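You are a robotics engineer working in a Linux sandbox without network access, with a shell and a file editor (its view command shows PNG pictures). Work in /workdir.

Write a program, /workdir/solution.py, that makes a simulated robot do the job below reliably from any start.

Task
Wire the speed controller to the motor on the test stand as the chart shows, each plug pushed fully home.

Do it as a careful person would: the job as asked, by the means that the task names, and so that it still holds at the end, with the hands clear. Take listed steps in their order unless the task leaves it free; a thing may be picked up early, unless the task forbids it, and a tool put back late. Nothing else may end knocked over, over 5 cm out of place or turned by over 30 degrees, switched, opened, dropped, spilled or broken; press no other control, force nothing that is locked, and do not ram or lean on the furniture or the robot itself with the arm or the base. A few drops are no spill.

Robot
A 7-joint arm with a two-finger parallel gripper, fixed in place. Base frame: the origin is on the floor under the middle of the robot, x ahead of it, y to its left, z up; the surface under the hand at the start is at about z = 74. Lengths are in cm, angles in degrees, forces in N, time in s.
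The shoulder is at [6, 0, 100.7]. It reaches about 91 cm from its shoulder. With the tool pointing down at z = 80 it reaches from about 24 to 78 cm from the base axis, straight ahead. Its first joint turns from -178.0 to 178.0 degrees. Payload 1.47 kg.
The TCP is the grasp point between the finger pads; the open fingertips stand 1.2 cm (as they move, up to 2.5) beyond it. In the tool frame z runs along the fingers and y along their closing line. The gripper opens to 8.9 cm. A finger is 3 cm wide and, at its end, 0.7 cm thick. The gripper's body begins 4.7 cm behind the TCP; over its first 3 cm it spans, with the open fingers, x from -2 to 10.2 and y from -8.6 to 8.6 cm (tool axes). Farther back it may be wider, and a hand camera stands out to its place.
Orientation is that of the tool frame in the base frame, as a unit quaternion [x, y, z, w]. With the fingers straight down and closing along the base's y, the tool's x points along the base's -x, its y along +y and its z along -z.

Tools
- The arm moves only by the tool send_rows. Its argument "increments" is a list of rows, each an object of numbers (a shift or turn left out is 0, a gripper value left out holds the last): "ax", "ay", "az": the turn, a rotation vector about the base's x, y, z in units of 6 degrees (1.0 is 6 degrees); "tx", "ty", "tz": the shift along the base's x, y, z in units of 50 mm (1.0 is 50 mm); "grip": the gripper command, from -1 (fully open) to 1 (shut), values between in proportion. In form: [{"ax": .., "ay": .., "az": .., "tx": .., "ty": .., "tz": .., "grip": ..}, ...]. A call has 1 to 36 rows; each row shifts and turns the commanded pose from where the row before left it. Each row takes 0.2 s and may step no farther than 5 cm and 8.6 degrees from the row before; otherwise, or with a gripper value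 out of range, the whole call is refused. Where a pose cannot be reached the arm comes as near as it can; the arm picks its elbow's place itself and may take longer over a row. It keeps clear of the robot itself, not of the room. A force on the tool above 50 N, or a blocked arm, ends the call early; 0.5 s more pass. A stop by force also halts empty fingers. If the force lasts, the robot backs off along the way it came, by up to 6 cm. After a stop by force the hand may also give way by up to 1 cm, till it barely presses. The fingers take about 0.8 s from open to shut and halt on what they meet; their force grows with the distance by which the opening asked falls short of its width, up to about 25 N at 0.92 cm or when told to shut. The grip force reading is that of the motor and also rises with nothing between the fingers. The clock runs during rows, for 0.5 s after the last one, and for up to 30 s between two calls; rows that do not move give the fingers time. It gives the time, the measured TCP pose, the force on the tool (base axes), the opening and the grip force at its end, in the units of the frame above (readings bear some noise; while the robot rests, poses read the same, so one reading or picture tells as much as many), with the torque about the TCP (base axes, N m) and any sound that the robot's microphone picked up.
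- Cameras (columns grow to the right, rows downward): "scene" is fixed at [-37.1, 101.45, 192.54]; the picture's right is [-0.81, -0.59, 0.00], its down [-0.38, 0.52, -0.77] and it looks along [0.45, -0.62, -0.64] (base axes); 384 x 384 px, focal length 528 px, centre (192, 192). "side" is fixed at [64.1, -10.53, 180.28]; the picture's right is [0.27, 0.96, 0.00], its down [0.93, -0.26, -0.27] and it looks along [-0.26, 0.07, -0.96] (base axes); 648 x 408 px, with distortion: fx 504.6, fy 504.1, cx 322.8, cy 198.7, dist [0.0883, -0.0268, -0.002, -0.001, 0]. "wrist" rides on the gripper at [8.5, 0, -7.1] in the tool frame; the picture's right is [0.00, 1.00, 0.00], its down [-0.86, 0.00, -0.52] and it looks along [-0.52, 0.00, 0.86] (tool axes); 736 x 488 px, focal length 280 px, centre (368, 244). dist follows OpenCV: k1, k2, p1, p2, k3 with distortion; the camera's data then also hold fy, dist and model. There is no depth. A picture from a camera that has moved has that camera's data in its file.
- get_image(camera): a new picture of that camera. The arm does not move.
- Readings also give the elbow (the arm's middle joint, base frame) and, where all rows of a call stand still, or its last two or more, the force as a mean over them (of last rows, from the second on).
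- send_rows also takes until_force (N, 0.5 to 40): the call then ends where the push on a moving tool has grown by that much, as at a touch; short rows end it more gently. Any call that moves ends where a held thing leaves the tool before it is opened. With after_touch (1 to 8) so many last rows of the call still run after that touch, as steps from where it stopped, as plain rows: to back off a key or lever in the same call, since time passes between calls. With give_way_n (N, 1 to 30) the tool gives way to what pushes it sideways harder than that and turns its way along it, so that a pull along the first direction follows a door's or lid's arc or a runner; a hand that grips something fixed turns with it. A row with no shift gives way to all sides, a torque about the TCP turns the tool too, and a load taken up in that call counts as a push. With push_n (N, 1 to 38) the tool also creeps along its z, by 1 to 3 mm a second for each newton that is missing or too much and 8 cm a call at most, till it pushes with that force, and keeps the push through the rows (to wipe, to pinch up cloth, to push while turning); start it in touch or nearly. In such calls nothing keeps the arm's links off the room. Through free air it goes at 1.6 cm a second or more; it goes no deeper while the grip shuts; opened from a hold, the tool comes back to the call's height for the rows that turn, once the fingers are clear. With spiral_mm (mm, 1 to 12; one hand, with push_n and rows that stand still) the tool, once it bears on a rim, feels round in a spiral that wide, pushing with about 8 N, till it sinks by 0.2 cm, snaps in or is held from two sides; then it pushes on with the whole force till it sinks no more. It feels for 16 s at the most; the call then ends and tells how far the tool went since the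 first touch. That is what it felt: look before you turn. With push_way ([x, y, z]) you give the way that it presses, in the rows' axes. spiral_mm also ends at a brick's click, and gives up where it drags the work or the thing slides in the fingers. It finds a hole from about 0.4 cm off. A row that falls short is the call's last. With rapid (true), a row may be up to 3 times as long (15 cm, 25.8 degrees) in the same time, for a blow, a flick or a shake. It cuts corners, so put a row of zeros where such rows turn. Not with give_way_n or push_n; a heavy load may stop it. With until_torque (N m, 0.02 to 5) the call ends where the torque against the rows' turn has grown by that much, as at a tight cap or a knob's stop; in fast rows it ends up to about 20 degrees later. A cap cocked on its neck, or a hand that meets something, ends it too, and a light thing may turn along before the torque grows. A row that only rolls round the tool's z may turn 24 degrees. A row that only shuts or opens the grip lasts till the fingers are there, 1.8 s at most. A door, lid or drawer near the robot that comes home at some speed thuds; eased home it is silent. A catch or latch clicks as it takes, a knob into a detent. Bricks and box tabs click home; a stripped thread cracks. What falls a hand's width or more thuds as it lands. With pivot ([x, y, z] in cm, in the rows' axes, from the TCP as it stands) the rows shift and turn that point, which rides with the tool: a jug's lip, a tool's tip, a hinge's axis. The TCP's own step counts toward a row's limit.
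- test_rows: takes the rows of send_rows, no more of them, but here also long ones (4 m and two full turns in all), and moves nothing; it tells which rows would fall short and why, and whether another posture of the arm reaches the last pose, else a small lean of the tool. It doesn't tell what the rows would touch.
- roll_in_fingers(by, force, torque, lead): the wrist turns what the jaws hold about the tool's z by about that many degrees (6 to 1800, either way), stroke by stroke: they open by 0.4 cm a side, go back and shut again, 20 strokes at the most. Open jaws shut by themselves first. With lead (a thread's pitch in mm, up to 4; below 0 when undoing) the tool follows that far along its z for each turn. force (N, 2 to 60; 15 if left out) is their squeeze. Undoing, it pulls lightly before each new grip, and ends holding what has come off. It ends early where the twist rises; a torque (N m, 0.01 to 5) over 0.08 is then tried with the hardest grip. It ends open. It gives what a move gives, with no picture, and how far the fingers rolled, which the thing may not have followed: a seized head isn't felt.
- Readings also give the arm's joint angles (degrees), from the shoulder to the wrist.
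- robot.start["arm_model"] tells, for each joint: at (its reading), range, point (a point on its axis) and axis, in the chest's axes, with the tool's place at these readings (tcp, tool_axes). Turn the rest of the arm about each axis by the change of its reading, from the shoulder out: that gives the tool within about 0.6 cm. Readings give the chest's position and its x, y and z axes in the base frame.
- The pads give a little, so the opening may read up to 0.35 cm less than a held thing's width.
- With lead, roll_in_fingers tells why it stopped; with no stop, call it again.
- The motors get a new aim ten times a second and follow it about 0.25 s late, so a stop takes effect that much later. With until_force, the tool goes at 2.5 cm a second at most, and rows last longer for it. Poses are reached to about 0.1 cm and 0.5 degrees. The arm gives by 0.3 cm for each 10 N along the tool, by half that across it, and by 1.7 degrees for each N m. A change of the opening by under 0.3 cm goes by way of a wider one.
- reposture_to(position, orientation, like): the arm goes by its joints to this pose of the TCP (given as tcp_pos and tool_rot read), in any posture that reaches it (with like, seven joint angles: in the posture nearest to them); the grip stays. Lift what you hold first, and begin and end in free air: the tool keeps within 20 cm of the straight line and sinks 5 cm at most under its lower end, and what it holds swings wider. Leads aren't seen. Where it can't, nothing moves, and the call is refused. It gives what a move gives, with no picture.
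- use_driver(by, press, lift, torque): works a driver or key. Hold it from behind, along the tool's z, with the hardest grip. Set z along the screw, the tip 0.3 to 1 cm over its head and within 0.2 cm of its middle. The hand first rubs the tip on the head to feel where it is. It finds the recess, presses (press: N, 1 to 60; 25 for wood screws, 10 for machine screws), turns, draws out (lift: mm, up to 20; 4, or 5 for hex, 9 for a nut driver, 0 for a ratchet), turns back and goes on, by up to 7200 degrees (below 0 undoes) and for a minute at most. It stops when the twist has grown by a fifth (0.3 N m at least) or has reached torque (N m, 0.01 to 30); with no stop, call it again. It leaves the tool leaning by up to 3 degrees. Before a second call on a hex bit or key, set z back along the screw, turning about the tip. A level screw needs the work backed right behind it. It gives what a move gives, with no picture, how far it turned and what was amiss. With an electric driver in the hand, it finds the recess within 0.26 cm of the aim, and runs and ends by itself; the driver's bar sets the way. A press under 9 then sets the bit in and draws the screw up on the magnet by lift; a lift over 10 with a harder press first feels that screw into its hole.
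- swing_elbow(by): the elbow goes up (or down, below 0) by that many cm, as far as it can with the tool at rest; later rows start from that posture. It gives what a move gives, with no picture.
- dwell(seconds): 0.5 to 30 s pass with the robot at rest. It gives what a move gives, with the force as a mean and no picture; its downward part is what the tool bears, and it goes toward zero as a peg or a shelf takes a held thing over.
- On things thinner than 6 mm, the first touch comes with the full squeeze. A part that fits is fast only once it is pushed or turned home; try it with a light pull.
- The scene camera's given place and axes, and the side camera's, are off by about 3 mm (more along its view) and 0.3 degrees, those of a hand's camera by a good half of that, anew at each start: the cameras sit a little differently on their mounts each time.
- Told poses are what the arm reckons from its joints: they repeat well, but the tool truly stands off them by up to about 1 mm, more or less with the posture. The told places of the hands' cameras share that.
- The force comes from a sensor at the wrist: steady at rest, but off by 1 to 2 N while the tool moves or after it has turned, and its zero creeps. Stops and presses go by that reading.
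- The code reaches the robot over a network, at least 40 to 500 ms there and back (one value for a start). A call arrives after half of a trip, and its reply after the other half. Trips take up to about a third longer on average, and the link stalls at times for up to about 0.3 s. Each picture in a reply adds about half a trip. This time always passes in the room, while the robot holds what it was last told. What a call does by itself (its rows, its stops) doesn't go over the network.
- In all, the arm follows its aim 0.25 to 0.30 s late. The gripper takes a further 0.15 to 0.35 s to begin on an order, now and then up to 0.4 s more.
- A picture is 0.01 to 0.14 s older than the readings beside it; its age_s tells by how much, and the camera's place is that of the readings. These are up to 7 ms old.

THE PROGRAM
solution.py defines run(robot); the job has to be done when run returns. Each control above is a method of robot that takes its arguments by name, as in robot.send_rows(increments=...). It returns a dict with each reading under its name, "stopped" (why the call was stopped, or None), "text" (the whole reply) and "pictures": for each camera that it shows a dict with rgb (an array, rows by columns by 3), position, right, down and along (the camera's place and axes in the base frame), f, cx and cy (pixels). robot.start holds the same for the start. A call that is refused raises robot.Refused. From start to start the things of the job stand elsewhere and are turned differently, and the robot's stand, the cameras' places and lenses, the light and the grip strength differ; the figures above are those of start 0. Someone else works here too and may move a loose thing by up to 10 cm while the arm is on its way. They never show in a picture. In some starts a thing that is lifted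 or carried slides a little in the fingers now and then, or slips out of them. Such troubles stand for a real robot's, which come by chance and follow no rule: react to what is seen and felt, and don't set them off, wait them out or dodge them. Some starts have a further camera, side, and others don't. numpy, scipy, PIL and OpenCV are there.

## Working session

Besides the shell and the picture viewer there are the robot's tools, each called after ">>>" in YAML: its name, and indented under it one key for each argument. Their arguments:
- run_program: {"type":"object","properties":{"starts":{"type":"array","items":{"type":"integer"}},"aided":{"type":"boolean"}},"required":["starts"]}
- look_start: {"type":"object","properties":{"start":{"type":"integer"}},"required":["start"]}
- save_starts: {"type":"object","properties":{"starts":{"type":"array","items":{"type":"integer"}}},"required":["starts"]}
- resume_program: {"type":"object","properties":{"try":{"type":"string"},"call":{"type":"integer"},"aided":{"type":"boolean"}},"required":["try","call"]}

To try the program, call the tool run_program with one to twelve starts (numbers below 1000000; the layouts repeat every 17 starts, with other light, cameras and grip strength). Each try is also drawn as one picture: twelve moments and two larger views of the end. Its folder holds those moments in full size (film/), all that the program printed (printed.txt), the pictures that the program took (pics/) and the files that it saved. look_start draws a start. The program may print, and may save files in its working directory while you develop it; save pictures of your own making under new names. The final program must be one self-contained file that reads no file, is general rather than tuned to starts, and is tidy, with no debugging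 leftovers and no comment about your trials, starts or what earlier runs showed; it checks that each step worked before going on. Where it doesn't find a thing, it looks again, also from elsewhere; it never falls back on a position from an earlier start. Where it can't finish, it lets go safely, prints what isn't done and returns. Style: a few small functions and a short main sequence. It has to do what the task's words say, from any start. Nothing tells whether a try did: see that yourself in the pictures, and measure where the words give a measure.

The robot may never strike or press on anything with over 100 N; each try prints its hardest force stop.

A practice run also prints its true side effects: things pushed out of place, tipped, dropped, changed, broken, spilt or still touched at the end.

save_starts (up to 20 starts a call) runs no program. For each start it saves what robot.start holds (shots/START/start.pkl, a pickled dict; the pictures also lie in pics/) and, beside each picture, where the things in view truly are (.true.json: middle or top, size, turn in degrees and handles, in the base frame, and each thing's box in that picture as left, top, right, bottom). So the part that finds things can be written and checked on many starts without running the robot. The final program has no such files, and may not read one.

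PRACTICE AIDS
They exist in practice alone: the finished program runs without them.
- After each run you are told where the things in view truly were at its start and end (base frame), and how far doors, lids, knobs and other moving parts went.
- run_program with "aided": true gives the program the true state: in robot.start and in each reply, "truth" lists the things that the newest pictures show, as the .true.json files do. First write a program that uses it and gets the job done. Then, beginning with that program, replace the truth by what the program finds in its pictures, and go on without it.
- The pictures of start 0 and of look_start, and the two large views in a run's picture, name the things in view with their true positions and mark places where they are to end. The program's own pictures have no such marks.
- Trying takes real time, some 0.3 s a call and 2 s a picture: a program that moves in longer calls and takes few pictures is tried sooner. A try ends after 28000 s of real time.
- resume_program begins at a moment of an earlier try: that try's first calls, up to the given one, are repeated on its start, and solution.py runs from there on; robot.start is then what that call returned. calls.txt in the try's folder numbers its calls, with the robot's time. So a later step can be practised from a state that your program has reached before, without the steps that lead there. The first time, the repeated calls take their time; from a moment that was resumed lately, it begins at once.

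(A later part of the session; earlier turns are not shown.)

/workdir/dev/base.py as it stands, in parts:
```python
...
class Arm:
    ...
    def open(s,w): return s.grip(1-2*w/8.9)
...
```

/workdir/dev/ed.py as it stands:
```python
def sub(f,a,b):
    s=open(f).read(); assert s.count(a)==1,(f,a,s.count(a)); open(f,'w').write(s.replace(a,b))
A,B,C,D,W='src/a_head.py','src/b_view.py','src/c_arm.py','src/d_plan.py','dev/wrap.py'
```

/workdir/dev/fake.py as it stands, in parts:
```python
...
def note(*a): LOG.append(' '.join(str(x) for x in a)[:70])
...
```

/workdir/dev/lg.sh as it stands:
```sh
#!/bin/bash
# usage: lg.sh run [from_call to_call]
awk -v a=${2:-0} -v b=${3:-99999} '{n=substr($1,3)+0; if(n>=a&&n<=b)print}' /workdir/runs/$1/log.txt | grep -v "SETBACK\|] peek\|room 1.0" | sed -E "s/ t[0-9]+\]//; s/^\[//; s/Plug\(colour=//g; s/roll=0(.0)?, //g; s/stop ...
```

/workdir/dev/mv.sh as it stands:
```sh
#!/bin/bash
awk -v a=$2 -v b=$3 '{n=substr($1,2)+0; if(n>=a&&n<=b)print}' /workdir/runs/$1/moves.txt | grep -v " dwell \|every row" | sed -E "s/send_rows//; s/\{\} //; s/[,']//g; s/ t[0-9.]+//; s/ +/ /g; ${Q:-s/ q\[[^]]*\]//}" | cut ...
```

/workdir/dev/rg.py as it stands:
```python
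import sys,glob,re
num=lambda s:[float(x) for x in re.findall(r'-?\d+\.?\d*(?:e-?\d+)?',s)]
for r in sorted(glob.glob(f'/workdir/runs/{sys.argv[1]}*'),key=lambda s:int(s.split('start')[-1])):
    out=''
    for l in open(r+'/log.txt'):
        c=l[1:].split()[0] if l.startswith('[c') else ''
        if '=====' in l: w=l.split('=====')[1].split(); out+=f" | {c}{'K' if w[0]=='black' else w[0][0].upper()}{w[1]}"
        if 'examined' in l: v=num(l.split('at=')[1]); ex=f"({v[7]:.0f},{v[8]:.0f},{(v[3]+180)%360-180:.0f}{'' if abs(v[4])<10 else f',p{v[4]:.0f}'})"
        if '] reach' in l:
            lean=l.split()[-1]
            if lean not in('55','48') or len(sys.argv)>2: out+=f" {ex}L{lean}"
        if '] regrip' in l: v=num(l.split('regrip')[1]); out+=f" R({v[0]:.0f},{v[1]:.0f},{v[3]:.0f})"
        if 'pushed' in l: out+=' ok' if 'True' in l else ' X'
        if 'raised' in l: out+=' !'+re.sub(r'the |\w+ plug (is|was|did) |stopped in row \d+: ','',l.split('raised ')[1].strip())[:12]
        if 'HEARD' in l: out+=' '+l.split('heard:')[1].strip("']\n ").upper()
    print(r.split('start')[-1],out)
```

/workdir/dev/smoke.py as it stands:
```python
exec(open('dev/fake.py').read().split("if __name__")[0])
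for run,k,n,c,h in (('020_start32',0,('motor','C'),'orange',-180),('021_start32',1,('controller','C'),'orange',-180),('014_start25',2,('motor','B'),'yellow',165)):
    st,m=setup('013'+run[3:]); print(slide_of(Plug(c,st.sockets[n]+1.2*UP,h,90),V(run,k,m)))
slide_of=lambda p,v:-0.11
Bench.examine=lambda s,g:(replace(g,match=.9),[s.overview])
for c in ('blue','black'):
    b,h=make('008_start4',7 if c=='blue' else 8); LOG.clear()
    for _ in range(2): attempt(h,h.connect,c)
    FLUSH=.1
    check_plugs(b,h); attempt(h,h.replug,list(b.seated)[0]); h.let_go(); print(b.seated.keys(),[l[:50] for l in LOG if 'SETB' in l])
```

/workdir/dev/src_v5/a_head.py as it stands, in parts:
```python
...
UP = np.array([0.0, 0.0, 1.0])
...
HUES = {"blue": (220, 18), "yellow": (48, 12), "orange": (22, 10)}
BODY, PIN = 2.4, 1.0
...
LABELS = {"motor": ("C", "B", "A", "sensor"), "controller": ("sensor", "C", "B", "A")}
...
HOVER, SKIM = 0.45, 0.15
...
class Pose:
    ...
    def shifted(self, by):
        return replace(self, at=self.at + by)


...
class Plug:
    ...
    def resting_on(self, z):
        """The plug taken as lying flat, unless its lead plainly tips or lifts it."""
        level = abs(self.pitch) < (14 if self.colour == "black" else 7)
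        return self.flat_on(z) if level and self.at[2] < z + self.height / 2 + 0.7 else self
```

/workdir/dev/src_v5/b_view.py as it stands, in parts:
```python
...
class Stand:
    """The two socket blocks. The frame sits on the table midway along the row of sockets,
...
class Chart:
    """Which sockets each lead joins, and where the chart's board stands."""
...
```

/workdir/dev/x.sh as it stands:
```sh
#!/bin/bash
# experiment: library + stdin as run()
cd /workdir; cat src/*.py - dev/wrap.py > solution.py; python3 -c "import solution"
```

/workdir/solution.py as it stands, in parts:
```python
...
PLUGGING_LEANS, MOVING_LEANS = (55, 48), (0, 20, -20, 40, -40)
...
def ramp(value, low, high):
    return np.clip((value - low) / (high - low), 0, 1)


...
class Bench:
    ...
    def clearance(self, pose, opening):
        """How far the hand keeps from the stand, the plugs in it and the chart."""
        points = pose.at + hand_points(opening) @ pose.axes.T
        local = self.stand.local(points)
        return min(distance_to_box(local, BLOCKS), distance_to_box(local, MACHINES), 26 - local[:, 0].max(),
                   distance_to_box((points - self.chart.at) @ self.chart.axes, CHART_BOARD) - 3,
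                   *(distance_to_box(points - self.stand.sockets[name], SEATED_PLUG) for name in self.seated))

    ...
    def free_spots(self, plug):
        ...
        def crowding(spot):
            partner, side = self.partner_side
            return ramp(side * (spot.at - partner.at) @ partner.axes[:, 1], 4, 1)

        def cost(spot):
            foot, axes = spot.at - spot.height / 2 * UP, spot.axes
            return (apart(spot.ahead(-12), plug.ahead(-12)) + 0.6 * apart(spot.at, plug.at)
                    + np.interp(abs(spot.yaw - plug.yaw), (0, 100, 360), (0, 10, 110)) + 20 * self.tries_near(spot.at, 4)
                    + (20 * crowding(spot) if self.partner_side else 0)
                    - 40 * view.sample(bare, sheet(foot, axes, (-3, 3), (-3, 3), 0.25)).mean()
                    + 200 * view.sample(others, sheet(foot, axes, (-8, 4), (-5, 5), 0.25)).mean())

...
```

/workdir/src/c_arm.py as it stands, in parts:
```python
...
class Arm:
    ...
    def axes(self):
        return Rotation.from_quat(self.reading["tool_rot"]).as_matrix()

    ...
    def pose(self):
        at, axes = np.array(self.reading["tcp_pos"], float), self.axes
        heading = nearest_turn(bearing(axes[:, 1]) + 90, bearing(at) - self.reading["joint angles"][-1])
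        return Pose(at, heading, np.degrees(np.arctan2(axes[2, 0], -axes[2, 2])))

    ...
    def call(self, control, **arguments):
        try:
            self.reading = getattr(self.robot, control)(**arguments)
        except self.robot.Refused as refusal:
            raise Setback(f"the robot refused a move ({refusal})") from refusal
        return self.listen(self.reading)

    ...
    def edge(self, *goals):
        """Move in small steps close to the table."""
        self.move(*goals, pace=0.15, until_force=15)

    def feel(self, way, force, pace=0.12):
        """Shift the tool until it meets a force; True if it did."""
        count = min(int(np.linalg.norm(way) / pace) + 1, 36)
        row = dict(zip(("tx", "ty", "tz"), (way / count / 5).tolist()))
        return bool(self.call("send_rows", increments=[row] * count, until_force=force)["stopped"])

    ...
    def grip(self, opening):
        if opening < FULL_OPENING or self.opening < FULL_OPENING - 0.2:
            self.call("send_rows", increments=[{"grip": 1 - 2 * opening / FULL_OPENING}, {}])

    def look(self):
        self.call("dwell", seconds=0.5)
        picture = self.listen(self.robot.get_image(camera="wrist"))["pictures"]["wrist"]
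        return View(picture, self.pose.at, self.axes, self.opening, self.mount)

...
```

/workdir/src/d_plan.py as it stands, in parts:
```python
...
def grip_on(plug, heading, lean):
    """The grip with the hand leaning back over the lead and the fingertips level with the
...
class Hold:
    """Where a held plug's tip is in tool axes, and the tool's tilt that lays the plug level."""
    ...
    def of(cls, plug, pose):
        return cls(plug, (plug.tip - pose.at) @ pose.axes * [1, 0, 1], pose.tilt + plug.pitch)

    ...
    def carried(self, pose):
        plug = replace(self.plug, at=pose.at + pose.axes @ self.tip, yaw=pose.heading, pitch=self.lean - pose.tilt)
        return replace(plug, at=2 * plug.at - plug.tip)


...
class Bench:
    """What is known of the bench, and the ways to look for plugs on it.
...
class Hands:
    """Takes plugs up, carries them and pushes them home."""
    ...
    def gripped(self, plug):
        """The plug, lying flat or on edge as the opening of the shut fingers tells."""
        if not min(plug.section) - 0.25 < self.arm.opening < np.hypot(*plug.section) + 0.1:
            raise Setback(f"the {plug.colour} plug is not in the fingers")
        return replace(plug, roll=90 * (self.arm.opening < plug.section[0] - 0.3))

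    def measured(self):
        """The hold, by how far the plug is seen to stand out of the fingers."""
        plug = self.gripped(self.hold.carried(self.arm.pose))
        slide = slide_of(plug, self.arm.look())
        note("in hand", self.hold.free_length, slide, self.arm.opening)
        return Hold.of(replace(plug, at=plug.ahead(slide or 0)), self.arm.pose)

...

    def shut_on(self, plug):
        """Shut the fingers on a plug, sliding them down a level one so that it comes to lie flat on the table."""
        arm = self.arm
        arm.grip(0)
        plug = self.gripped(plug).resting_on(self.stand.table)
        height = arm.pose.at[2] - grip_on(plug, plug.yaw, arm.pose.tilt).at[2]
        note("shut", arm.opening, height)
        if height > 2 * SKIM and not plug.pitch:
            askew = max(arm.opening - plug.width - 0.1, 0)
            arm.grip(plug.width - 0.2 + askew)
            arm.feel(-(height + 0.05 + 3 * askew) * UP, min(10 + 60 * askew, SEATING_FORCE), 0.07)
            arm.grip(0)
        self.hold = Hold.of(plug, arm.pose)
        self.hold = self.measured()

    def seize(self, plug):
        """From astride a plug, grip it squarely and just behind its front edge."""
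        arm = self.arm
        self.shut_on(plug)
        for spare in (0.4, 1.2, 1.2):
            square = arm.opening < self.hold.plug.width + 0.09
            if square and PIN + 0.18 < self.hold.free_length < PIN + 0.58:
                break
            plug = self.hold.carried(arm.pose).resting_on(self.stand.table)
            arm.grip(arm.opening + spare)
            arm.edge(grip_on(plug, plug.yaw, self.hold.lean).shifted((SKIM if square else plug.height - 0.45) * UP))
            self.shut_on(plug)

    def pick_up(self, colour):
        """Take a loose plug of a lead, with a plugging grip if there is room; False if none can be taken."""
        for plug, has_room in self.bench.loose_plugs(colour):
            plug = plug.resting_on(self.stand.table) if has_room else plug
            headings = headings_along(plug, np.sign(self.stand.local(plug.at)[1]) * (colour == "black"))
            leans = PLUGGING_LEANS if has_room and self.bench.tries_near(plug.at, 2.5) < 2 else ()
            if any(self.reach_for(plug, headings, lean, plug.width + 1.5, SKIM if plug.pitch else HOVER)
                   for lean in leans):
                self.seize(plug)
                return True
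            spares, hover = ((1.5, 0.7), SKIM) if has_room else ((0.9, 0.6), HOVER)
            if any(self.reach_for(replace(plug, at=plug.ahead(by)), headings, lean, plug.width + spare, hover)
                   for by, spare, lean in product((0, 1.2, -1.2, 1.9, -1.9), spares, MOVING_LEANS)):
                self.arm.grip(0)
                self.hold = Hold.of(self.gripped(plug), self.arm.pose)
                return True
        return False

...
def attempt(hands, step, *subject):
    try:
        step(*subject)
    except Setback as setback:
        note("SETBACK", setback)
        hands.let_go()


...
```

```bash
cd /workdir && W=110 dev/lg.sh 028_start56; dev/mv.sh 028_start56 19 36 | cut -c1-120
```

```text
c0 p-1 ===== black 1
c4 p0 guesses [[-15.41 3.75] 113 0.75]
c11 p2 examined black  112.07 -3.18 roll=160.37 0.79 [-15.21 3.55 0.7 ]
c12 p2 reach 112.07 55
c19 p2 shut 1.96 0.46
c24 p3 in hand 1.39 0.0 1.96
c27 p3 shut 1.96 0.01
c29 p4 in hand 1.35 0.05 1.96
c32 p4 shut 1.96 0.44
c37 p5 in hand 1.39 -0.07 1.96
c40 p5 shut 1.92 -0.00
c42 p6 in hand 1.29 -0.02 1.92; crosses False
c45 p7 in hand 1.27 0.0 1.92
c46 p7 heading 90.16 52.43
c50 p7 rim [0.08 -0.02 -0.12]
c51 p7 sank 0.01
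c54 p7 pushed controller sensor [-0.01 -0.47 -1.13] True
c56 p8 gap controller sensor -0.22
c60 p8 higher 1.72 False
c62 p9 gap controller sensor 0
c19 2 [46.7 3.24 77.1] F[-0.2 0.0 0.6] w1.96 
c20 2 [46.69 3.23 77.1] F[0.0 0.0 -0.1] w1.96 
c21 15 {until_force: 19.6} [46.9 3.3 76.66] F[0.4 0.6 14.9] w1.96 
c22 2 [46.88 3.29 76.65] F[-0.5 0.4 15.3] w1.96 
c24 pic 3 [([46.0 5.5 74.8] -158.0 91)]
c25 2 [46.89 3.28 76.66] F[0.0 0.2 0.4] w2.32 
c26 4 {until_force: 15} [46.79 3.27 76.65] F[1.0 -0.1 2.6] w2.32 
c27 2 [46.64 3.23 76.65] F[-0.6 -0.9 3.6] w1.96 
c29 pic 4 [([45.8 5.4 74.9] -158.0 90)]
c30 2 [46.75 3.3 76.65] F[1.0 0.3 2.9] w3.12 
c31 4 {until_force: 15} [46.59 3.27 77.08] F[0.2 -0.3 -0.1] w3.12 
c32 2 [46.6 3.29 77.08] F[0.1 0.1 -0.3] w1.96 
c33 2 [46.6 3.28 77.08] F[-0.2 0.0 -0.3] w1.96 
c34 14 {until_force: 19.6} [46.75 3.29 76.64] F[0.0 1.2 14.5] w1.96 
c35 2 [46.74 3.29 76.64] F[-2.0 0.0 15.3] w1.96 
```

```bash
cd /workdir && W=110 dev/lg.sh 024_start56 134 185; grep -h -B4 -A2 "pushed.*sensor" runs/02[34]_start*/log.txt | grep -A6 "in hand.* 1\.\(8\|9\)" | grep "in hand\|pushed\|gap" | cut -c1-100 | head -50
```

```text
c134 p23 sank 0.04
c137 p23 pushed controller sensor [0.6 -0.85 -0.4 ] False
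c140 p23 raised the black plug did not snap in
c141 p23 regrip [-13. 8. 0.85] 105.15 15
c146 p23 ===== black 1
c152 p24 guesses [[-13.03 7.99] 111 0.59]
c159 p26 examined black  105.03 25.21 roll=82.11 0.62 [-12.9 8.13 1.23]
c160 p26 reach 105.03 55
c167 p26 shut 1.0 0.41
c169 p27 in hand 1.30 -0.75 1.0
c172 p27 shut 1.04 0.43
c174 p28 in hand 1.42 -0.92 1.04
c177 p28 shut 1.04 0.35
c179 p29 in hand 1.44 -0.69 1.04
c182 p29 raised the black plug is not in the fingers
c184 p29 ===== black 1
[c1244 p185 t2600] in hand 1.00 0.05 1.92
[c1253 p185 t2630] pushed ('motor', 'sensor') [ 0.07 -0.03 -0.67] False
[c1455 p215 t3040] in hand 1.45 0.0 1.84
[c1465 p215 t3080] pushed ('motor', 'sensor') [-0.09  0.22 -0.92] True
[c1467 p216 t3081] gap ('motor', 'sensor') 0
[c102 p19 t176] in hand 1.52 0.05 1.81
[c111 p19 t210] pushed ('controller', 'sensor') [-0.24  0.9  -1.5 ] False
[c133 p24 t290] in hand 1.35 0.0 1.92
[c142 p24 t321] pushed ('controller', 'sensor') [ 0.09 -0.58 -1.14] True
[c144 p25 t322] gap ('controller', 'sensor') -0.25
[c128 p23 t285] in hand 1.38 0.0 1.92
[c137 p23 t322] pushed ('controller', 'sensor') [ 0.6  -0.85 -0.4 ] False
[c237 p37 t525] in hand 1.14 0.0 1.96
[c246 p37 t563] pushed ('controller', 'sensor') [-0.41 -0.15 -0.85] False
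```

```bash
cd /workdir && python3 - <<'E'
exec(open('dev/ed.py').read())
s=open(D).read()
a=s.index("    def shut_on(self"); b=s.index("    def pick_up(self")
s=s[:a]+'''    def shut_on(self, plug):
        """Shut the fingers on a plug, sliding them down a level one so that it comes to lie flat on the table."""
        arm = self.arm
        arm.grip(0)
        plug = self.gripped(plug).resting_on(self.stand.table)
        height = arm.pose.at[2] - grip_on(plug, plug.yaw, arm.pose.tilt).at[2]
        note("shut", arm.opening, height)
        if height > 2 * SKIM and not plug.pitch:
            arm.grip(plug.width - 0.2)
            arm.feel(-(height + 0.05) * UP, 10, 0.07)
            arm.grip(0)
        self.hold = Hold.of(plug, arm.pose)
        self.hold = self.measured()

    def seize(self, plug):
        """From astride a plug, grip it squarely and just behind its front edge.
        One that its lead rolls onto a corner is gripped with the hand rolled likewise."""
        arm, roll = self.arm, np.copysign(18, np.sin(np.radians(2 * plug.roll)))
        self.shut_on(plug)
        for spare, bank in ((0.4, roll), (1.2, -roll), (1.2, roll)):
            square = arm.opening < self.hold.plug.width + 0.09
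            if square and PIN + 0.18 < self.hold.free_length < PIN + 0.58:
                break
            plug = self.hold.carried(arm.pose).resting_on(self.stand.table)
            arm.grip(arm.opening + (spare if square else 0.4))
            arm.edge(grip_on(plug, plug.yaw, self.hold.lean).shifted((SKIM if square else plug.height - 0.45) * UP))
            if not square:
                note("bank", bank)
                arm.shut_turned(bank * plug.axes[:, 0], plug.at + 0.35 * UP)
            self.shut_on(plug)

'''+s[b:]
open(D,'w').write(s)
sub(C,'''    def look(self):''','''    def shut_turned(self, turn, pivot):
        """Turn about a point by a rotation vector, shut the fingers, and turn back."""
        for sense in (1, -1):
            row = dict(zip(("ax", "ay", "az"), (sense * turn / 8 / 6).tolist()))
            self.call("send_rows", increments=[row] * 8, pivot=(pivot - self.pose.at).tolist())
            self.grip(0)

    def look(self):''')
E
cat > /tmp/x56.py <<'E'
SV = np.array([61.12,-8.86,0.17,61.06,12.15,0.14,76.98,-0.07,-0.08,0.03,0,-0.01,0.06])
def run(robot):
    arm = Arm(robot); bench = Bench.__new__(Bench)
    bench.arm = arm
    bench.stand, arm.mount = Stand(SV[:6], SV[6]), SV[7:13]
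    bench.chart = Chart.__new__(Chart); bench.chart.wiring = {"black": {u: "sensor" for u in LABELS}, **{c: {u: l for u in LABELS} for c, l in zip(HUES, "ABC")}}
    bench.chart.at, bench.chart.axes = np.array([90., 0, 87]), np.eye(3)
    bench.seated, bench.tried, bench.last_seen = {("motor", "sensor"): None}, [], dict(black=22, blue=20, yellow=30, orange=-30)
    hands = Hands(bench)
    attempt(hands, hands.connect, "black")
E
dev/x.sh < /tmp/x56.py
```

```text
(no output)
```

>>> resume_program:
  try: "024_start56"
  call: 77
  aided: true

```text
start 56: the program ran to its end; ended at 332 s after 70 calls; force stops 0; side effects: none; picture: runs/029_start56/film.png
truly, at the start (base frame, cm): motor lead middle [57.5, -32.9, 74.3]; bullet plug middle [47.2, -26.6, 74.5], turned -111.0 degrees; bullet plug middle [45.7, -30.5, 74.5], turned -111.0 degrees; motor lead middle [56.5, 37.5, 74.3]; bullet plug middle [44.6, 38.4, 74.5], turned -85.0 degrees; bullet plug middle [45.0, 34.3, 74.5], turned -85.0 degrees; motor lead middle [66.8, -39.8, 74.4]; bullet plug middle [56.9, -33.0, 74.6], turned -114.0 degrees; bullet plug middle [55.2, -36.9, 74.5], turned -114.0 degrees; sensor lead middle [63.7, 31.3, 74.3]; sensor plug middle [51.8, 32.2, 74.5], turned -84.0 degrees; sensor plug middle [52.2, 28.0, 74.5], turned -84.0 degrees
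truly, at the end (base frame, cm): motor lead middle [57.5, -32.9, 74.3]; bullet plug middle [47.2, -26.6, 74.5], turned -111.0 degrees; bullet plug middle [45.7, -30.5, 74.5], turned -111.0 degrees; motor lead middle [56.5, 37.5, 74.3]; bullet plug middle [44.6, 38.4, 74.5], turned -85.0 degrees; bullet plug middle [45.0, 34.3, 74.5], turned -85.0 degrees; motor lead middle [66.8, -39.8, 74.4]; bullet plug middle [56.9, -33.0, 74.6], turned -114.0 degrees; bullet plug middle [55.2, -36.9, 74.5], turned -114.0 degrees; sensor lead middle [56.7, -1.5, 80.7]; sensor plug middle [61.1, -4.0, 77.8], turned 180.0 degrees; sensor plug middle [61.1, 7.1, 77.8], turned 0.0 degrees; wiring chart middle [91.3, 2.1, 87.3], turned -80.0 degrees
pics 9 setbacks 0
```

```bash
cd /workdir && W=110 dev/lg.sh 029_start56; dev/mv.sh 029_start56 19 40 | cut -c1-120
```

```text
c0 p-1 ===== black 1
c4 p0 guesses [[-15.41 3.63] 113 0.74]
c11 p2 examined black  112.34 -4.12 roll=-27.39 0.78 [-15.19 3.53 0.7 ]
c12 p2 reach 112.34 55
c19 p2 shut 1.96 0.43
c24 p3 in hand 1.33 0.25 1.92
c26 p3 bank -18.0
c31 p3 shut 1.96 0.46
c36 p4 in hand 1.40 -0.09 1.88
c38 p4 bank 18.0
c43 p4 shut 1.0 0.59
c48 p5 in hand 1.43 -0.29 1.0
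c51 p5 shut 1.0 0.00
c53 p6 in hand 1.29 -0.19 1.0; crosses False
c56 p7 in hand 1.09 -0.02 1.0
c57 p7 heading 180.16 33.87
c61 p7 rim [0.01 -0.03 -0.31]
c62 p7 sank 0.16
c63 p7 pushed controller sensor [0. -0.02 -1. ] True
c65 p8 gap controller sensor 0
c19 2 [46.69 3.19 77.08] F[-0.2 -0.4 0.0] w1.96 
c20 2 [46.69 3.19 77.08] F[-0.1 0.0 -0.2] w1.96 
c21 7 {until_force: 10} [46.72 3.16 77.07] F[-0.1 0.2 1.6] w1.96 stopped in row 7: the force on the tool changed by as m
c22 2 [46.66 3.24 77.07] F[0.3 0.5 0.6] w1.92 
c24 pic 3 [([45.7 5.6 74.9] -157.0 90)]
c25 2 [46.65 3.24 77.07] F[0.2 0.2 0.3] w2.32 
c26 2 {until_force: 15} [46.58 3.4 77.15] F[0.3 0.0 -0.5] w2.32 
c27 8 {pivot: [-0.8016210327681819 1.9590985537400063 -2.3200000000000074]} [45.91 3.16 77.06] F[-0.4 -0.4 1.1] w2.32 
c28 2 [45.92 3.16 77.06] F[0.0 -0.1 -0.1] w1.96 
c29 8 {pivot: [-0.14162103276818527 2.199098553740006 -2.230000000000004]} [46.6 3.43 77.1] F[0.1 -0.1 -0.3] w1.96 
c30 2 [46.59 3.42 77.11] F[-0.2 0.2 -0.6] w1.96 
c31 2 [46.59 3.42 77.11] F[-0.1 0.4 -0.2] w1.96 
c32 2 [46.6 3.43 77.11] F[0.0 0.3 -0.1] w1.96 
c33 8 {until_force: 10} [46.68 3.47 76.84] F[0.1 0.3 3.4] w1.88 
c34 2 [46.63 3.43 76.84] F[-0.4 -0.3 3.3] w1.88 
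c36 pic 4 [([45.7 5.6 74.7] -158.0 90)]
c37 2 [46.56 3.44 76.69] F[-0.3 -0.2 0.0] w2.24 
c38 4 {until_force: 15} [46.66 3.36 77.18] F[-0.2 0.4 -0.1] w2.24 
c39 8 {pivot: [-0.8062301053303855 1.922258740607686 -2.3500000000000085]} [47.37 3.67 77.05] F[-0.1 0.2 1.2] w2.24 
c40 2 [47.33 3.62 77.19] F[-1.0 -0.7 5.1] w1.04 
```

```bash
cd /workdir && python3 - <<'E'
exec(open('dev/ed.py').read())
sub(D,'''        One that its lead rolls onto a corner is gripped with the hand rolled likewise."""
        arm, roll = self.arm, np.copysign(18, np.sin(np.radians(2 * plug.roll)))
        self.shut_on(plug)
        for spare, bank in ((0.4, roll), (1.2, -roll), (1.2, roll)):''','''        One that its lead rolls onto a corner is tipped on over by shutting the fingers at a slant."""
        arm, slant = self.arm, np.copysign(18, -np.sin(np.radians(2 * plug.roll)))
        self.shut_on(plug)
        for spare, sense in ((0.4, 1), (1.2, -1), (1.2, 1)):''')
sub(D,'''                note("bank", bank)
                arm.shut_turned(bank * plug''','''                note("bank", sense * slant)
                arm.shut_turned(sense * slant * plug''')
sub(D,'''                    + (20 * crowding(spot) if self.partner_side else 0)
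''','''                    + (20 * crowding(spot) if self.partner_side else 0)
                    + 8 * ramp(self.clearance(grip_on(spot, spot.yaw, PLUGGING_LEANS[0]), 3), 1.4, 0.4)
''')
E
cat > dev/build.sh <<'E'
#!/bin/bash
cd /workdir
if [ "$1" = final ]; then cat src/*.py | grep -v '^ *note(' > solution.py; else cat src/*.py dev/wrap.py > solution.py; fi
python3 -c "import solution" && wc -l solution.py
E
dev/build.sh; python3 dev/smoke.py 2>&1 | tail -5; cp -r src dev/src_v6
```

```text
1461 solution.py
-0.44999999999999973
-0.125
-0.09999999999999964
dict_keys([('controller', 'A'), ('motor', 'A')]) []
dict_keys([('controller', 'sensor'), ('motor', 'sensor')]) []
```

>>> run_program:
  starts: [68,103,71,76,77,78,80,82,120,73,74,79]
  aided: true

```text
start 68: the program ran to its end; ended at 863 s after 451 calls; force stops 0; side effects: none; picture: runs/030_start68/film.png
truly, at the start (base frame, cm): motor lead middle [41.4, -27.1, 74.3]; bullet plug middle [29.6, -24.8, 74.5], turned -91.0 degrees; bullet plug middle [29.5, -29.0, 74.5], turned -91.0 degrees; motor lead middle [43.6, 29.4, 74.3]; bullet plug middle [33.1, 35.5, 74.5], turned -112.0 degrees; bullet plug middle [31.9, 31.4, 74.5], turned -112.0 degrees; motor lead middle [54.1, -36.4, 74.3]; bullet plug middle [43.2, -41.4, 74.5], turned -55.0 degrees; bullet plug middle [45.6, -44.8, 74.5], turned -55.0 degrees; sensor lead middle [44.3, 19.8, 74.3]; sensor plug middle [32.6, 18.6, 74.5], turned -74.0 degrees; sensor plug middle [33.5, 14.5, 74.5], turned -72.0 degrees; wiring chart middle [71.3, -15.7, 87.3], turned -90.0 degrees
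truly, at the end (base frame, cm): motor lead middle [45.8, -2.5, 79.7]; bullet plug middle [46.2, -12.3, 77.8], turned -90.0 degrees; bullet plug middle [46.1, 11.9, 77.8], turned 32.0 degrees; motor lead middle [45.5, -0.2, 80.8]; bullet plug middle [46.1, -15.6, 77.8], turned 167.0 degrees; bullet plug middle [46.2, 8.7, 77.8], turned -90.0 degrees; motor lead middle [44.2, -8.8, 80.7]; bullet plug middle [46.1, -18.9, 77.8], turned -92.0 degrees; bullet plug middle [46.1, 5.3, 77.8], turned 14.0 degrees; sensor lead middle [45.8, -1.8, 87.3]; sensor plug middle [46.1, -9.0, 77.8], turned 179.0 degrees; sensor plug middle [46.2, 2.0, 77.8], turned 180.0 degrees; wiring chart middle [71.3, -15.7, 87.3], turned -90.0 degrees
pics 73 setbacks 1

start 103: the program ran to its end; ended at 1381 s after 743 calls; force stops 1, the hardest at 54 N; side effects: none; picture: runs/030_start103/film.png
truly, at the start (base frame, cm): motor lead middle [43.3, -17.8, 76.9]; bullet plug middle [32.3, -17.3, 74.5], turned -81.0 degrees; bullet plug middle [33.0, -21.5, 74.6], turned -81.0 degrees; motor lead middle [50.7, 34.0, 74.3]; bullet plug middle [41.7, 41.8, 74.5], turned -121.0 degrees; bullet plug middle [39.6, 38.2, 74.5], turned -121.0 degrees; motor lead middle [47.0, -35.8, 74.3]; bullet plug middle [35.1, -35.7, 74.5], turned -80.0 degrees; bullet plug middle [35.8, -39.8, 74.5], turned -80.0 degrees; sensor lead middle [53.7, 18.9, 74.3]; sensor plug middle [43.9, 25.7, 74.5], turned -114.0 degrees; sensor plug middle [42.2, 21.9, 74.5], turned -114.0 degrees; wiring chart middle [65.0, -11.3, 87.3], turned -89.0 degrees
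truly, at the end (base frame, cm): motor lead middle [40.3, -1.2, 80.1]; bullet plug middle [41.1, 11.9, 77.7], turned -150.0 degrees; bullet plug middle [41.1, -12.3, 77.7], turned -15.0 degrees; motor lead middle [41.5, -3.6, 84.8]; bullet plug middle [41.1, -15.7, 77.7], turned 165.0 degrees; bullet plug middle [41.1, 8.6, 77.7], turned -90.0 degrees; motor lead middle [39.7, -8.9, 80.7]; bullet plug middle [41.1, -18.9, 77.7], turned -90.0 degrees; bullet plug middle [41.1, 5.4, 77.8], turned 15.0 degrees; sensor lead middle [35.9, -4.7, 77.7]; sensor plug middle [41.1, -9.1, 77.8], turned 180.0 degrees; sensor plug middle [41.1, 2.0, 77.8], turned -180.0 degrees; wiring chart middle [65.0, -11.3, 87.3], turned -89.0 degrees
pics 104 setbacks 3

start 71: the program ran to its end; ended at 949 s after 447 calls; force stops 0; side effects: none; picture: runs/030_start71/film.png
truly, at the start (base frame, cm): motor lead middle [38.2, -43.3, 74.3]; bullet plug middle [27.8, -37.2, 74.5], turned -84.0 degrees; bullet plug middle [28.3, -41.4, 74.5], turned -84.0 degrees; motor lead middle [56.8, 28.5, 74.3]; bullet plug middle [44.8, 29.4, 74.5], turned -84.0 degrees; bullet plug middle [45.3, 25.2, 74.5], turned -84.0 degrees; motor lead middle [43.4, -51.8, 74.3]; bullet plug middle [33.2, -45.4, 74.6], turned -112.0 degrees; bullet plug middle [31.7, -49.3, 74.5], turned -112.0 degrees; sensor lead middle [41.4, 1.6, 74.3]; sensor plug middle [31.4, 0.2, 74.5], turned -100.0 degrees; sensor plug middle [30.7, -3.9, 74.5], turned -100.0 degrees; wiring chart middle [73.1, -20.5, 87.3], turned -104.0 degrees
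truly, at the end (base frame, cm): motor lead middle [45.5, -17.8, 79.0]; bullet plug middle [46.2, -27.4, 77.8], turned -90.0 degrees; bullet plug middle [46.1, -3.1, 77.8], turned -74.0 degrees; motor lead middle [46.3, -16.2, 81.0]; bullet plug middle [46.1, -30.7, 77.7], turned 165.0 degrees; bullet plug middle [46.1, -6.4, 77.8], turned -105.0 degrees; motor lead middle [47.4, -23.0, 81.7]; bullet plug middle [46.2, -34.0, 77.8], turned -90.0 degrees; bullet plug middle [46.1, -9.7, 77.7], turned 0.0 degrees; sensor lead middle [52.7, -20.4, 83.1]; sensor plug middle [46.1, -24.1, 77.8], turned -180.0 degrees; sensor plug middle [46.1, -13.0, 77.8], turned 179.0 degrees; wiring chart middle [73.1, -20.5, 87.3], turned -104.0 degrees
pics 70 setbacks 1

start 76: the program ran to its end; ended at 824 s after 410 calls; force stops 0; side effects: none; picture: runs/030_start76/film.png
truly, at the start (base frame, cm): motor lead middle [54.1, -30.3, 74.3]; bullet plug middle [42.5, -27.2, 74.5], turned -95.0 degrees; bullet plug middle [42.2, -31.4, 74.5], turned -95.0 degrees; motor lead middle [54.0, 37.6, 74.3]; bullet plug middle [44.7, 45.1, 74.5], turned -119.0 degrees; bullet plug middle [42.7, 41.4, 74.5], turned -119.0 degrees; motor lead middle [43.3, -37.7, 74.3]; bullet plug middle [32.5, -32.7, 74.5], turned -105.0 degrees; bullet plug middle [31.4, -36.7, 74.5], turned -105.0 degrees; sensor lead middle [41.3, 30.5, 74.3]; sensor plug middle [29.3, 30.3, 74.5], turned -79.0 degrees; sensor plug middle [30.2, 26.2, 74.5], turned -79.0 degrees
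truly, at the end (base frame, cm): motor lead middle [45.3, 2.5, 81.2]; bullet plug middle [46.1, -7.3, 77.8], turned -91.0 degrees; bullet plug middle [46.1, 16.9, 77.8], turned 30.0 degrees; motor lead middle [46.6, 1.2, 84.9]; bullet plug middle [46.1, -10.7, 77.7], turned 165.0 degrees; bullet plug middle [46.1, 13.6, 77.8], turned -90.0 degrees; motor lead middle [45.2, -3.4, 81.2]; bullet plug middle [46.2, -13.9, 77.8], turned -91.0 degrees; bullet plug middle [46.1, 10.4, 77.8], turned 14.0 degrees; sensor lead middle [42.1, -0.8, 79.2]; sensor plug middle [46.1, -4.1, 77.8], turned 180.0 degrees; sensor plug middle [46.1, 7.0, 77.8], turned -1.0 degrees; wiring chart middle [73.8, -8.6, 87.3], turned -89.0 degrees
pics 64 setbacks 0

start 77: the program ran to its end; ended at 928 s after 431 calls; force stops 0; side effects: none; picture: runs/030_start77/film.png
truly, at the start (base frame, cm): motor lead middle [52.2, -38.7, 74.3]; bullet plug middle [43.2, -30.7, 74.5], turned -120.0 degrees; bullet plug middle [41.0, -34.5, 74.5], turned -125.0 degrees; motor lead middle [56.5, 42.0, 74.3]; bullet plug middle [45.1, 38.4, 74.5], turned -62.0 degrees; bullet plug middle [47.0, 34.7, 74.5], turned -62.0 degrees; motor lead middle [56.8, -48.4, 74.3]; bullet plug middle [45.3, -45.2, 74.5], turned -96.0 degrees; bullet plug middle [44.9, -48.8, 74.5], turned -95.0 degrees; sensor lead middle [39.8, 29.5, 74.3]; sensor plug middle [28.0, 27.0, 74.5], turned -64.0 degrees; sensor plug middle [29.9, 23.2, 74.5], turned -64.0 degrees
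truly, at the end (base frame, cm): motor lead middle [47.3, -2.9, 82.0]; bullet plug middle [46.1, -12.3, 77.7], turned -91.0 degrees; bullet plug middle [46.2, 11.9, 77.8], turned 30.0 degrees; motor lead middle [44.8, -1.1, 81.0]; bullet plug middle [46.1, -15.6, 77.8], turned 166.0 degrees; bullet plug middle [46.2, 8.6, 77.8], turned -90.0 degrees; motor lead middle [45.3, -8.4, 81.2]; bullet plug middle [46.2, -18.9, 77.8], turned -91.0 degrees; bullet plug middle [46.2, 5.4, 77.8], turned 14.0 degrees; sensor lead middle [41.9, -5.2, 78.8]; sensor plug middle [46.1, -9.1, 77.8], turned 179.0 degrees; sensor plug middle [46.1, 2.0, 77.8], turned -2.0 degrees; wiring chart middle [75.3, -3.4, 87.3], turned -103.0 degrees
pics 68 setbacks 0

start 78: the program ran to its end; ended at 813 s after 393 calls; force stops 0; side effects: none; picture: runs/030_start78/film.png
truly, at the start (base frame, cm): motor lead middle [64.0, -31.5, 74.3]; bullet plug middle [52.3, -34.9, 74.5], turned -52.0 degrees; bullet plug middle [54.9, -38.2, 74.5], turned -52.0 degrees; motor lead middle [59.4, 25.9, 74.3]; bullet plug middle [49.4, 32.4, 74.5], turned -113.0 degrees; bullet plug middle [47.7, 28.6, 74.5], turned -113.0 degrees; motor lead middle [60.4, -56.6, 74.3]; bullet plug middle [51.0, -49.3, 74.5], turned -118.0 degrees; bullet plug middle [49.0, -53.0, 74.5], turned -118.0 degrees; sensor lead middle [55.6, 8.6, 75.6]; sensor plug middle [44.3, 11.3, 74.5], turned -88.0 degrees; sensor plug middle [44.4, 7.1, 74.5], turned -88.0 degrees; wiring chart middle [84.7, -14.1, 87.3], turned -85.0 degrees
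truly, at the end (base frame, cm): motor lead middle [54.6, -7.7, 79.2]; bullet plug middle [56.1, -17.3, 77.7], turned -90.0 degrees; bullet plug middle [56.1, 6.9, 77.7], turned 15.0 degrees; motor lead middle [56.0, -5.9, 81.1]; bullet plug middle [56.2, -20.7, 77.8], turned 165.0 degrees; bullet plug middle [56.1, 3.6, 77.7], turned -105.0 degrees; motor lead middle [55.2, -13.5, 80.6]; bullet plug middle [56.1, -23.9, 77.7], turned -90.0 degrees; bullet plug middle [56.1, 0.3, 77.7], turned 15.0 degrees; sensor lead middle [55.7, -10.7, 79.5]; sensor plug middle [56.1, -14.0, 77.8], turned 180.0 degrees; sensor plug middle [56.1, -3.0, 77.8], turned -1.0 degrees; wiring chart middle [84.7, -14.1, 87.3], turned -85.0 degrees
pics 62 setbacks 0

start 80: the program ran to its end; ended at 24 s after 16 calls; force stops 0; side effects: none; picture: runs/030_start80/film.png
truly, at the start (base frame, cm): motor lead middle [58.4, -30.1, 74.3]; bullet plug middle [46.4, -28.2, 74.5], turned -82.0 degrees; bullet plug middle [47.0, -32.3, 74.5], turned -82.0 degrees; motor lead middle [66.2, 43.4, 74.3]; bullet plug middle [55.3, 38.3, 74.5], turned -55.0 degrees; bullet plug middle [57.8, 34.9, 74.5], turned -55.0 degrees; motor lead middle [66.9, -47.1, 74.3]; bullet plug middle [55.9, -42.4, 74.5], turned -103.0 degrees; bullet plug middle [55.0, -46.5, 74.5], turned -103.0 degrees; sensor lead middle [72.9, 14.1, 74.3]; sensor plug middle [63.2, 21.0, 74.5], turned -115.0 degrees; sensor plug middle [61.3, 17.2, 74.5], turned -115.0 degrees
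truly, at the end (base frame, cm): motor lead middle [58.4, -30.1, 74.3]; bullet plug middle [46.4, -28.2, 74.5], turned -82.0 degrees; bullet plug middle [47.0, -32.3, 74.5], turned -82.0 degrees; motor lead middle [66.2, 43.4, 74.3]; bullet plug middle [55.3, 38.3, 74.5], turned -55.0 degrees; bullet plug middle [57.8, 34.9, 74.5], turned -55.0 degrees; motor lead middle [66.9, -47.1, 74.3]; bullet plug middle [55.9, -42.4, 74.5], turned -103.0 degrees; bullet plug middle [55.0, -46.5, 74.5], turned -103.0 degrees; sensor lead middle [72.9, 14.1, 74.3]; sensor plug middle [63.2, 21.0, 74.5], turned -115.0 degrees; sensor plug middle [61.3, 17.2, 74.5], turned -115.0 degrees
Not done: no lead is plugged in, because the test stand was not found.
pics 5 setbacks 0

start 82: the program ran to its end; ended at 860 s after 446 calls; force stops 0; side effects: none; picture: runs/030_start82/film.png
truly, at the start (base frame, cm): motor lead middle [49.9, -37.3, 74.3]; bullet plug middle [39.5, -31.2, 74.5], turned -110.0 degrees; bullet plug middle [38.1, -35.2, 74.5], turned -110.0 degrees; motor lead middle [47.1, 24.8, 74.3]; bullet plug middle [37.5, 28.4, 74.5], turned -126.0 degrees; bullet plug middle [35.0, 25.1, 74.5], turned -126.0 degrees; motor lead middle [50.9, -51.4, 74.3]; bullet plug middle [42.7, -42.7, 74.5], turned -126.0 degrees; bullet plug middle [40.2, -46.1, 74.5], turned -126.0 degrees; sensor lead middle [56.4, 20.6, 74.3]; sensor plug middle [44.6, 22.2, 74.5], turned -87.0 degrees; sensor plug middle [44.8, 18.0, 74.5], turned -87.0 degrees; wiring chart middle [74.0, -17.0, 87.3], turned -87.0 degrees
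truly, at the end (base frame, cm): motor lead middle [46.3, -8.2, 82.2]; bullet plug middle [46.1, -17.3, 77.8], turned -89.0 degrees; bullet plug middle [46.1, 6.9, 77.7], turned 17.0 degrees; motor lead middle [44.7, -8.8, 85.9]; bullet plug middle [46.2, -20.6, 77.8], turned -104.0 degrees; bullet plug middle [46.1, 3.6, 77.7], turned -90.0 degrees; motor lead middle [45.2, -14.1, 80.5]; bullet plug middle [46.1, -24.0, 77.7], turned -90.0 degrees; bullet plug middle [46.1, 0.3, 77.7], turned 15.0 degrees; sensor lead middle [44.4, -10.4, 88.3]; sensor plug middle [46.1, -14.0, 77.8], turned 179.0 degrees; sensor plug middle [46.1, -3.0, 77.8], turned -179.0 degrees; wiring chart middle [74.0, -17.0, 87.3], turned -87.0 degrees
pics 68 setbacks 1

start 120: the program ran to its end; ended at 3296 s after 1440 calls; force stops 0; side effects: none; picture: runs/030_start120/film.png
truly, at the start (base frame, cm): motor lead middle [43.3, -17.8, 76.9]; bullet plug middle [32.3, -17.3, 74.5], turned -81.0 degrees; bullet plug middle [33.0, -21.5, 74.6], turned -81.0 degrees; motor lead middle [50.7, 34.0, 74.3]; bullet plug middle [41.7, 41.8, 74.5], turned -121.0 degrees; bullet plug middle [39.6, 38.2, 74.5], turned -121.0 degrees; motor lead middle [47.0, -35.8, 74.3]; bullet plug middle [35.1, -35.7, 74.5], turned -80.0 degrees; bullet plug middle [35.8, -39.8, 74.5], turned -80.0 degrees; sensor lead middle [53.7, 18.9, 74.3]; sensor plug middle [43.9, 25.7, 74.5], turned -114.0 degrees; sensor plug middle [42.2, 21.9, 74.5], turned -114.0 degrees; wiring chart middle [65.0, -11.3, 87.3], turned -89.0 degrees
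truly, at the end (base frame, cm): motor lead middle [42.6, 1.0, 80.9]; bullet plug middle [41.1, -12.3, 77.9], turned -91.0 degrees; bullet plug middle [41.1, 12.0, 77.8], turned 29.0 degrees; motor lead middle [41.1, 0.3, 82.1]; bullet plug middle [41.1, -15.6, 77.7], turned 165.0 degrees; bullet plug middle [41.1, 8.6, 77.8], turned -90.0 degrees; motor lead middle [42.0, -7.7, 80.1]; bullet plug middle [41.1, 5.4, 77.7], turned 15.0 degrees; bullet plug middle [41.1, -19.0, 77.7], turned -89.0 degrees; sensor lead middle [44.3, -1.9, 79.1]; sensor plug middle [41.1, 2.1, 77.8], turned 0.0 degrees; sensor plug middle [41.1, -9.1, 77.8], turned 179.0 degrees; wiring chart middle [65.0, -11.3, 87.3], turned -89.0 degrees
pics 223 setbacks 11

start 73: the program ran to its end; ended at 915 s after 464 calls; force stops 0; side effects: none; picture: runs/030_start73/film.png
truly, at the start (base frame, cm): motor lead middle [57.5, -32.9, 74.3]; bullet plug middle [47.2, -26.6, 74.5], turned -111.0 degrees; bullet plug middle [45.7, -30.5, 74.5], turned -111.0 degrees; motor lead middle [56.5, 37.5, 74.3]; bullet plug middle [44.6, 38.4, 74.5], turned -85.0 degrees; bullet plug middle [45.0, 34.3, 74.5], turned -85.0 degrees; motor lead middle [66.8, -39.8, 74.4]; bullet plug middle [56.9, -33.0, 74.6], turned -114.0 degrees; bullet plug middle [55.2, -36.9, 74.5], turned -114.0 degrees; sensor lead middle [63.7, 31.3, 74.3]; sensor plug middle [51.8, 32.2, 74.5], turned -84.0 degrees; sensor plug middle [52.2, 28.0, 74.5], turned -84.0 degrees
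truly, at the end (base frame, cm): motor lead middle [60.1, 2.1, 80.8]; bullet plug middle [61.1, -7.3, 77.8], turned -91.0 degrees; bullet plug middle [61.1, 16.9, 77.7], turned -61.0 degrees; motor lead middle [59.5, 3.6, 81.2]; bullet plug middle [61.1, -10.6, 77.8], turned 165.0 degrees; bullet plug middle [61.1, 13.7, 77.7], turned -90.0 degrees; motor lead middle [60.5, -3.0, 80.8]; bullet plug middle [61.2, -13.9, 77.8], turned -121.0 degrees; bullet plug middle [61.1, 10.4, 77.8], turned 15.0 degrees; sensor lead middle [56.2, -1.0, 77.9]; sensor plug middle [61.1, -4.0, 77.8], turned 179.0 degrees; sensor plug middle [61.1, 7.0, 77.8], turned 180.0 degrees; wiring chart middle [91.3, 2.1, 87.3], turned -80.0 degrees
pics 72 setbacks 0

start 74: the program ran to its end; ended at 854 s after 424 calls; force stops 0; side effects: none; picture: runs/030_start74/film.png
truly, at the start (base frame, cm): motor lead middle [41.2, -27.7, 74.4]; bullet plug middle [31.7, -22.5, 74.5], turned -61.0 degrees; bullet plug middle [33.8, -26.2, 74.5], turned -61.0 degrees; motor lead middle [41.8, 30.8, 74.3]; bullet plug middle [30.2, 33.6, 74.5], turned -94.0 degrees; bullet plug middle [29.9, 29.5, 74.5], turned -94.0 degrees; motor lead middle [56.9, -41.2, 74.3]; bullet plug middle [45.5, -44.8, 74.5], turned -62.0 degrees; bullet plug middle [47.4, -48.6, 74.5], turned -62.0 degrees; sensor lead middle [42.5, 15.6, 74.3]; sensor plug middle [31.3, 11.7, 74.5], turned -61.0 degrees; sensor plug middle [33.3, 8.0, 74.5], turned -61.0 degrees
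truly, at the end (base frame, cm): motor lead middle [45.3, -5.8, 79.2]; bullet plug middle [46.1, -17.3, 77.7], turned -90.0 degrees; bullet plug middle [46.1, 6.9, 77.7], turned -75.0 degrees; motor lead middle [45.7, -6.4, 80.7]; bullet plug middle [46.1, -20.6, 77.7], turned 166.0 degrees; bullet plug middle [46.1, 3.7, 77.7], turned -90.0 degrees; motor lead middle [45.0, -11.7, 84.7]; bullet plug middle [46.1, -23.9, 77.7], turned -90.0 degrees; bullet plug middle [46.0, 0.4, 77.8], turned 15.0 degrees; sensor lead middle [43.6, -9.7, 86.5]; sensor plug middle [46.1, -14.0, 77.8], turned 180.0 degrees; sensor plug middle [46.1, -3.0, 77.8], turned -179.0 degrees; wiring chart middle [73.7, -10.2, 87.3], turned -77.0 degrees
pics 65 setbacks 0

start 79: the program ran to its end; ended at 838 s after 421 calls; force stops 0; side effects: none; picture: runs/030_start79/film.png
truly, at the start (base frame, cm): motor lead middle [61.6, -47.2, 74.3]; bullet plug middle [50.4, -43.1, 74.5], turned -100.0 degrees; bullet plug middle [49.7, -47.3, 74.6], turned -100.0 degrees; motor lead middle [51.9, 22.6, 74.3]; bullet plug middle [41.7, 28.8, 74.5], turned -111.0 degrees; bullet plug middle [40.2, 24.9, 74.5], turned -111.0 degrees; motor lead middle [46.1, -48.7, 74.3]; bullet plug middle [34.3, -50.7, 74.5], turned -70.0 degrees; bullet plug middle [35.8, -54.6, 74.5], turned -70.0 degrees; sensor lead middle [44.5, 5.8, 74.3]; sensor plug middle [35.1, 5.1, 74.5], turned -110.0 degrees; sensor plug middle [33.7, 1.2, 74.5], turned -110.0 degrees
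truly, at the end (base frame, cm): motor lead middle [52.3, -13.2, 81.2]; bullet plug middle [51.1, -22.4, 77.7], turned -90.0 degrees; bullet plug middle [51.1, 1.9, 77.7], turned 15.0 degrees; motor lead middle [51.1, -10.8, 81.0]; bullet plug middle [51.1, -25.6, 77.8], turned 165.0 degrees; bullet plug middle [51.1, -1.4, 77.7], turned -105.0 degrees; motor lead middle [50.7, -18.7, 80.4]; bullet plug middle [51.1, -29.0, 77.7], turned -89.0 degrees; bullet plug middle [51.1, -4.7, 77.7], turned 15.0 degrees; sensor lead middle [57.6, -15.4, 81.5]; sensor plug middle [51.1, -19.0, 77.8], turned -179.0 degrees; sensor plug middle [51.2, -7.9, 77.8], turned 180.0 degrees; wiring chart middle [80.4, -16.1, 87.3], turned -91.0 degrees
pics 66 setbacks 1
```

```bash
cd /workdir; python3 dev/rg.py 030
```

```text
68  | c33K2 ok | c84K1 ok | c133B2 ok | c174B1 ok | c217O2 (-2,-38,-145)L0 R(-7,-40,-135) ok | c264O1 ok | c306Y2 ok | c352Y1 !held thing l | c389Y1 ok
71  | c34K2 (-14,19,171)L0 R(-15,26,165) ok | c79K1 ok | c120B2 ok | c162B1 ok | c206O2 ok | c248O1 ok POP !something ke R(-16,-20,-135) | c299O1 ok | c345Y2 (-0,44,-174)L0 R(-7,42,180) ok | c392Y1 ok
73  | c33K2 (-9,31,-175)L0 R(-8,42,135) ok | c86K1 ok | c159B2 ok | c200B1 ok | c270O2 (-4,-28,144)L0 R(-5,-24,90) ok | c327O1 ok | c368Y2 ok | c409Y1 ok
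74  | c34K2 ok | c84K1 ok | c144B2 (-14,-14,-152)L0 R(-16,-8,-135) ok | c190B1 (-13,-16,-145)L0 R(-14,-22,-105) ok | c236O2 (-0,-36,-153)L0 R(-6,-36,-150) ok | c283O1 ok | c325Y2 ok | c367Y1 ok !robot refuse
76  | c33K2 ok | c80K1 ok | c133B2 (-3,-29,175)L0 R(-10,-26,-180) ok | c181B1 ok | c224O2 ok | c267O1 ok | c310Y2 ok | c352Y1 ok !robot refuse
77  | c34K2 ok | c82K1 ok | c148B2 ok | c197B1 ok | c236O2 (-0,-42,173)L0 R(-8,-36,-180) ok | c283O1 ok | c327Y2 (1,38,-152)L0 R(-8,34,195) X | c377Y1 ok
78  | c36K2 ok | c77K1 ok | c120B2 (-3,-26,-143)L0 R(-11,-28,-150) ok | c166B1 ok | c205O2 (-5,-41,152)L0 R(-11,-38,-150) ok | c252O1 ok | c293Y2 ok | c335Y1 ok !robot refuse
79  | c32K2 ok | c72K1 ok | c113B2 (-0,-30,170)L0 R(-13,-26,-180) ok | c161B1 (-5,-31,-92,p49)L20 R(-14,-22,-105) !blue lead ma | c187B1 ok | c230O2 ok | c272O1 ok | c325Y2 ok | c367Y1 ok
80  !test stand w
82  | c34K2 (-1,31,-177)L0 R(-4,42,135) !not in finge | c73K2 ok | c124K1 ok | c165B2 ok | c206B1 ok | c254O2 (-3,-35,143)L0 R(-10,-28,-195) ok | c301O1 ok | c343Y2 ok | c384Y1 ok !robot refuse
103  !robot refuse | c34K2 (3,29,156)L0 R(-6,38,135) ok | c92K1 ok | c135B2 (-8,-14,-170)L0 R(-13,-26,-180) !not stay whe | c165B2 (-5,-20,108)L0 R(-12,-16,105) X !not snap in !there is no  | c276B2 !robot refuse X !not snap in R(-12,8,90) | c336B2 !robot refuse ok | c379B1 POP ok | c423B1 !robot refuse ok | c468O2 !robot refuse (-5,-34,177)L0 | c544O2 (-7,-28,-169)L0 R(-13,-28,-180) ok | c593O1 ok | c635Y2 ok | c681Y1 ok
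120  !robot refuse | c35K2 (3,29,155)L0 R(-7,38,150) !not in finge | c74K2 ok | c125K1 POP ok | c238K1 POP ok | c346K1 POP ok | c457K1 (4,-27,-27)L0 R(-16,-16,-120) R(-13,-20,-105) !not in finge | c537K1 ok | c581B2 !robot refuse (-8,-14,-171)L0 R(-13,-26,-180) ok | c644B1 POP ok | c721B1 !robot refuse POP ok | c794B1 !robot refuse POP ok | c872B1 !not in finge | c893B1 (-7,1,108)L0 R(-16,-18,-120) ok | c964O2 X !not snap in R(-11,-16,120) | c1010O2 ok | c1054O1 (-13,-13,179)L0 R(-16,-26,-165) R(-16,-20,-135) !orange lead  | c1110O1 !not in finge | c1142O1 !not in finge | c1174O1 (-16,-22,-166,p32)L0 R(-12,-30,-150) !orange lead  | c1201O1 !not in finge | c1233O1 (-13,-30,-140,p33)L0 R(-6,-34,-105) !orange lead  | c1260O1 !not in finge | c1292O1 (1,-26,-112)L0 R(-12,-26,-105) ok | c1342Y2 ok | c1388Y1 ok
```

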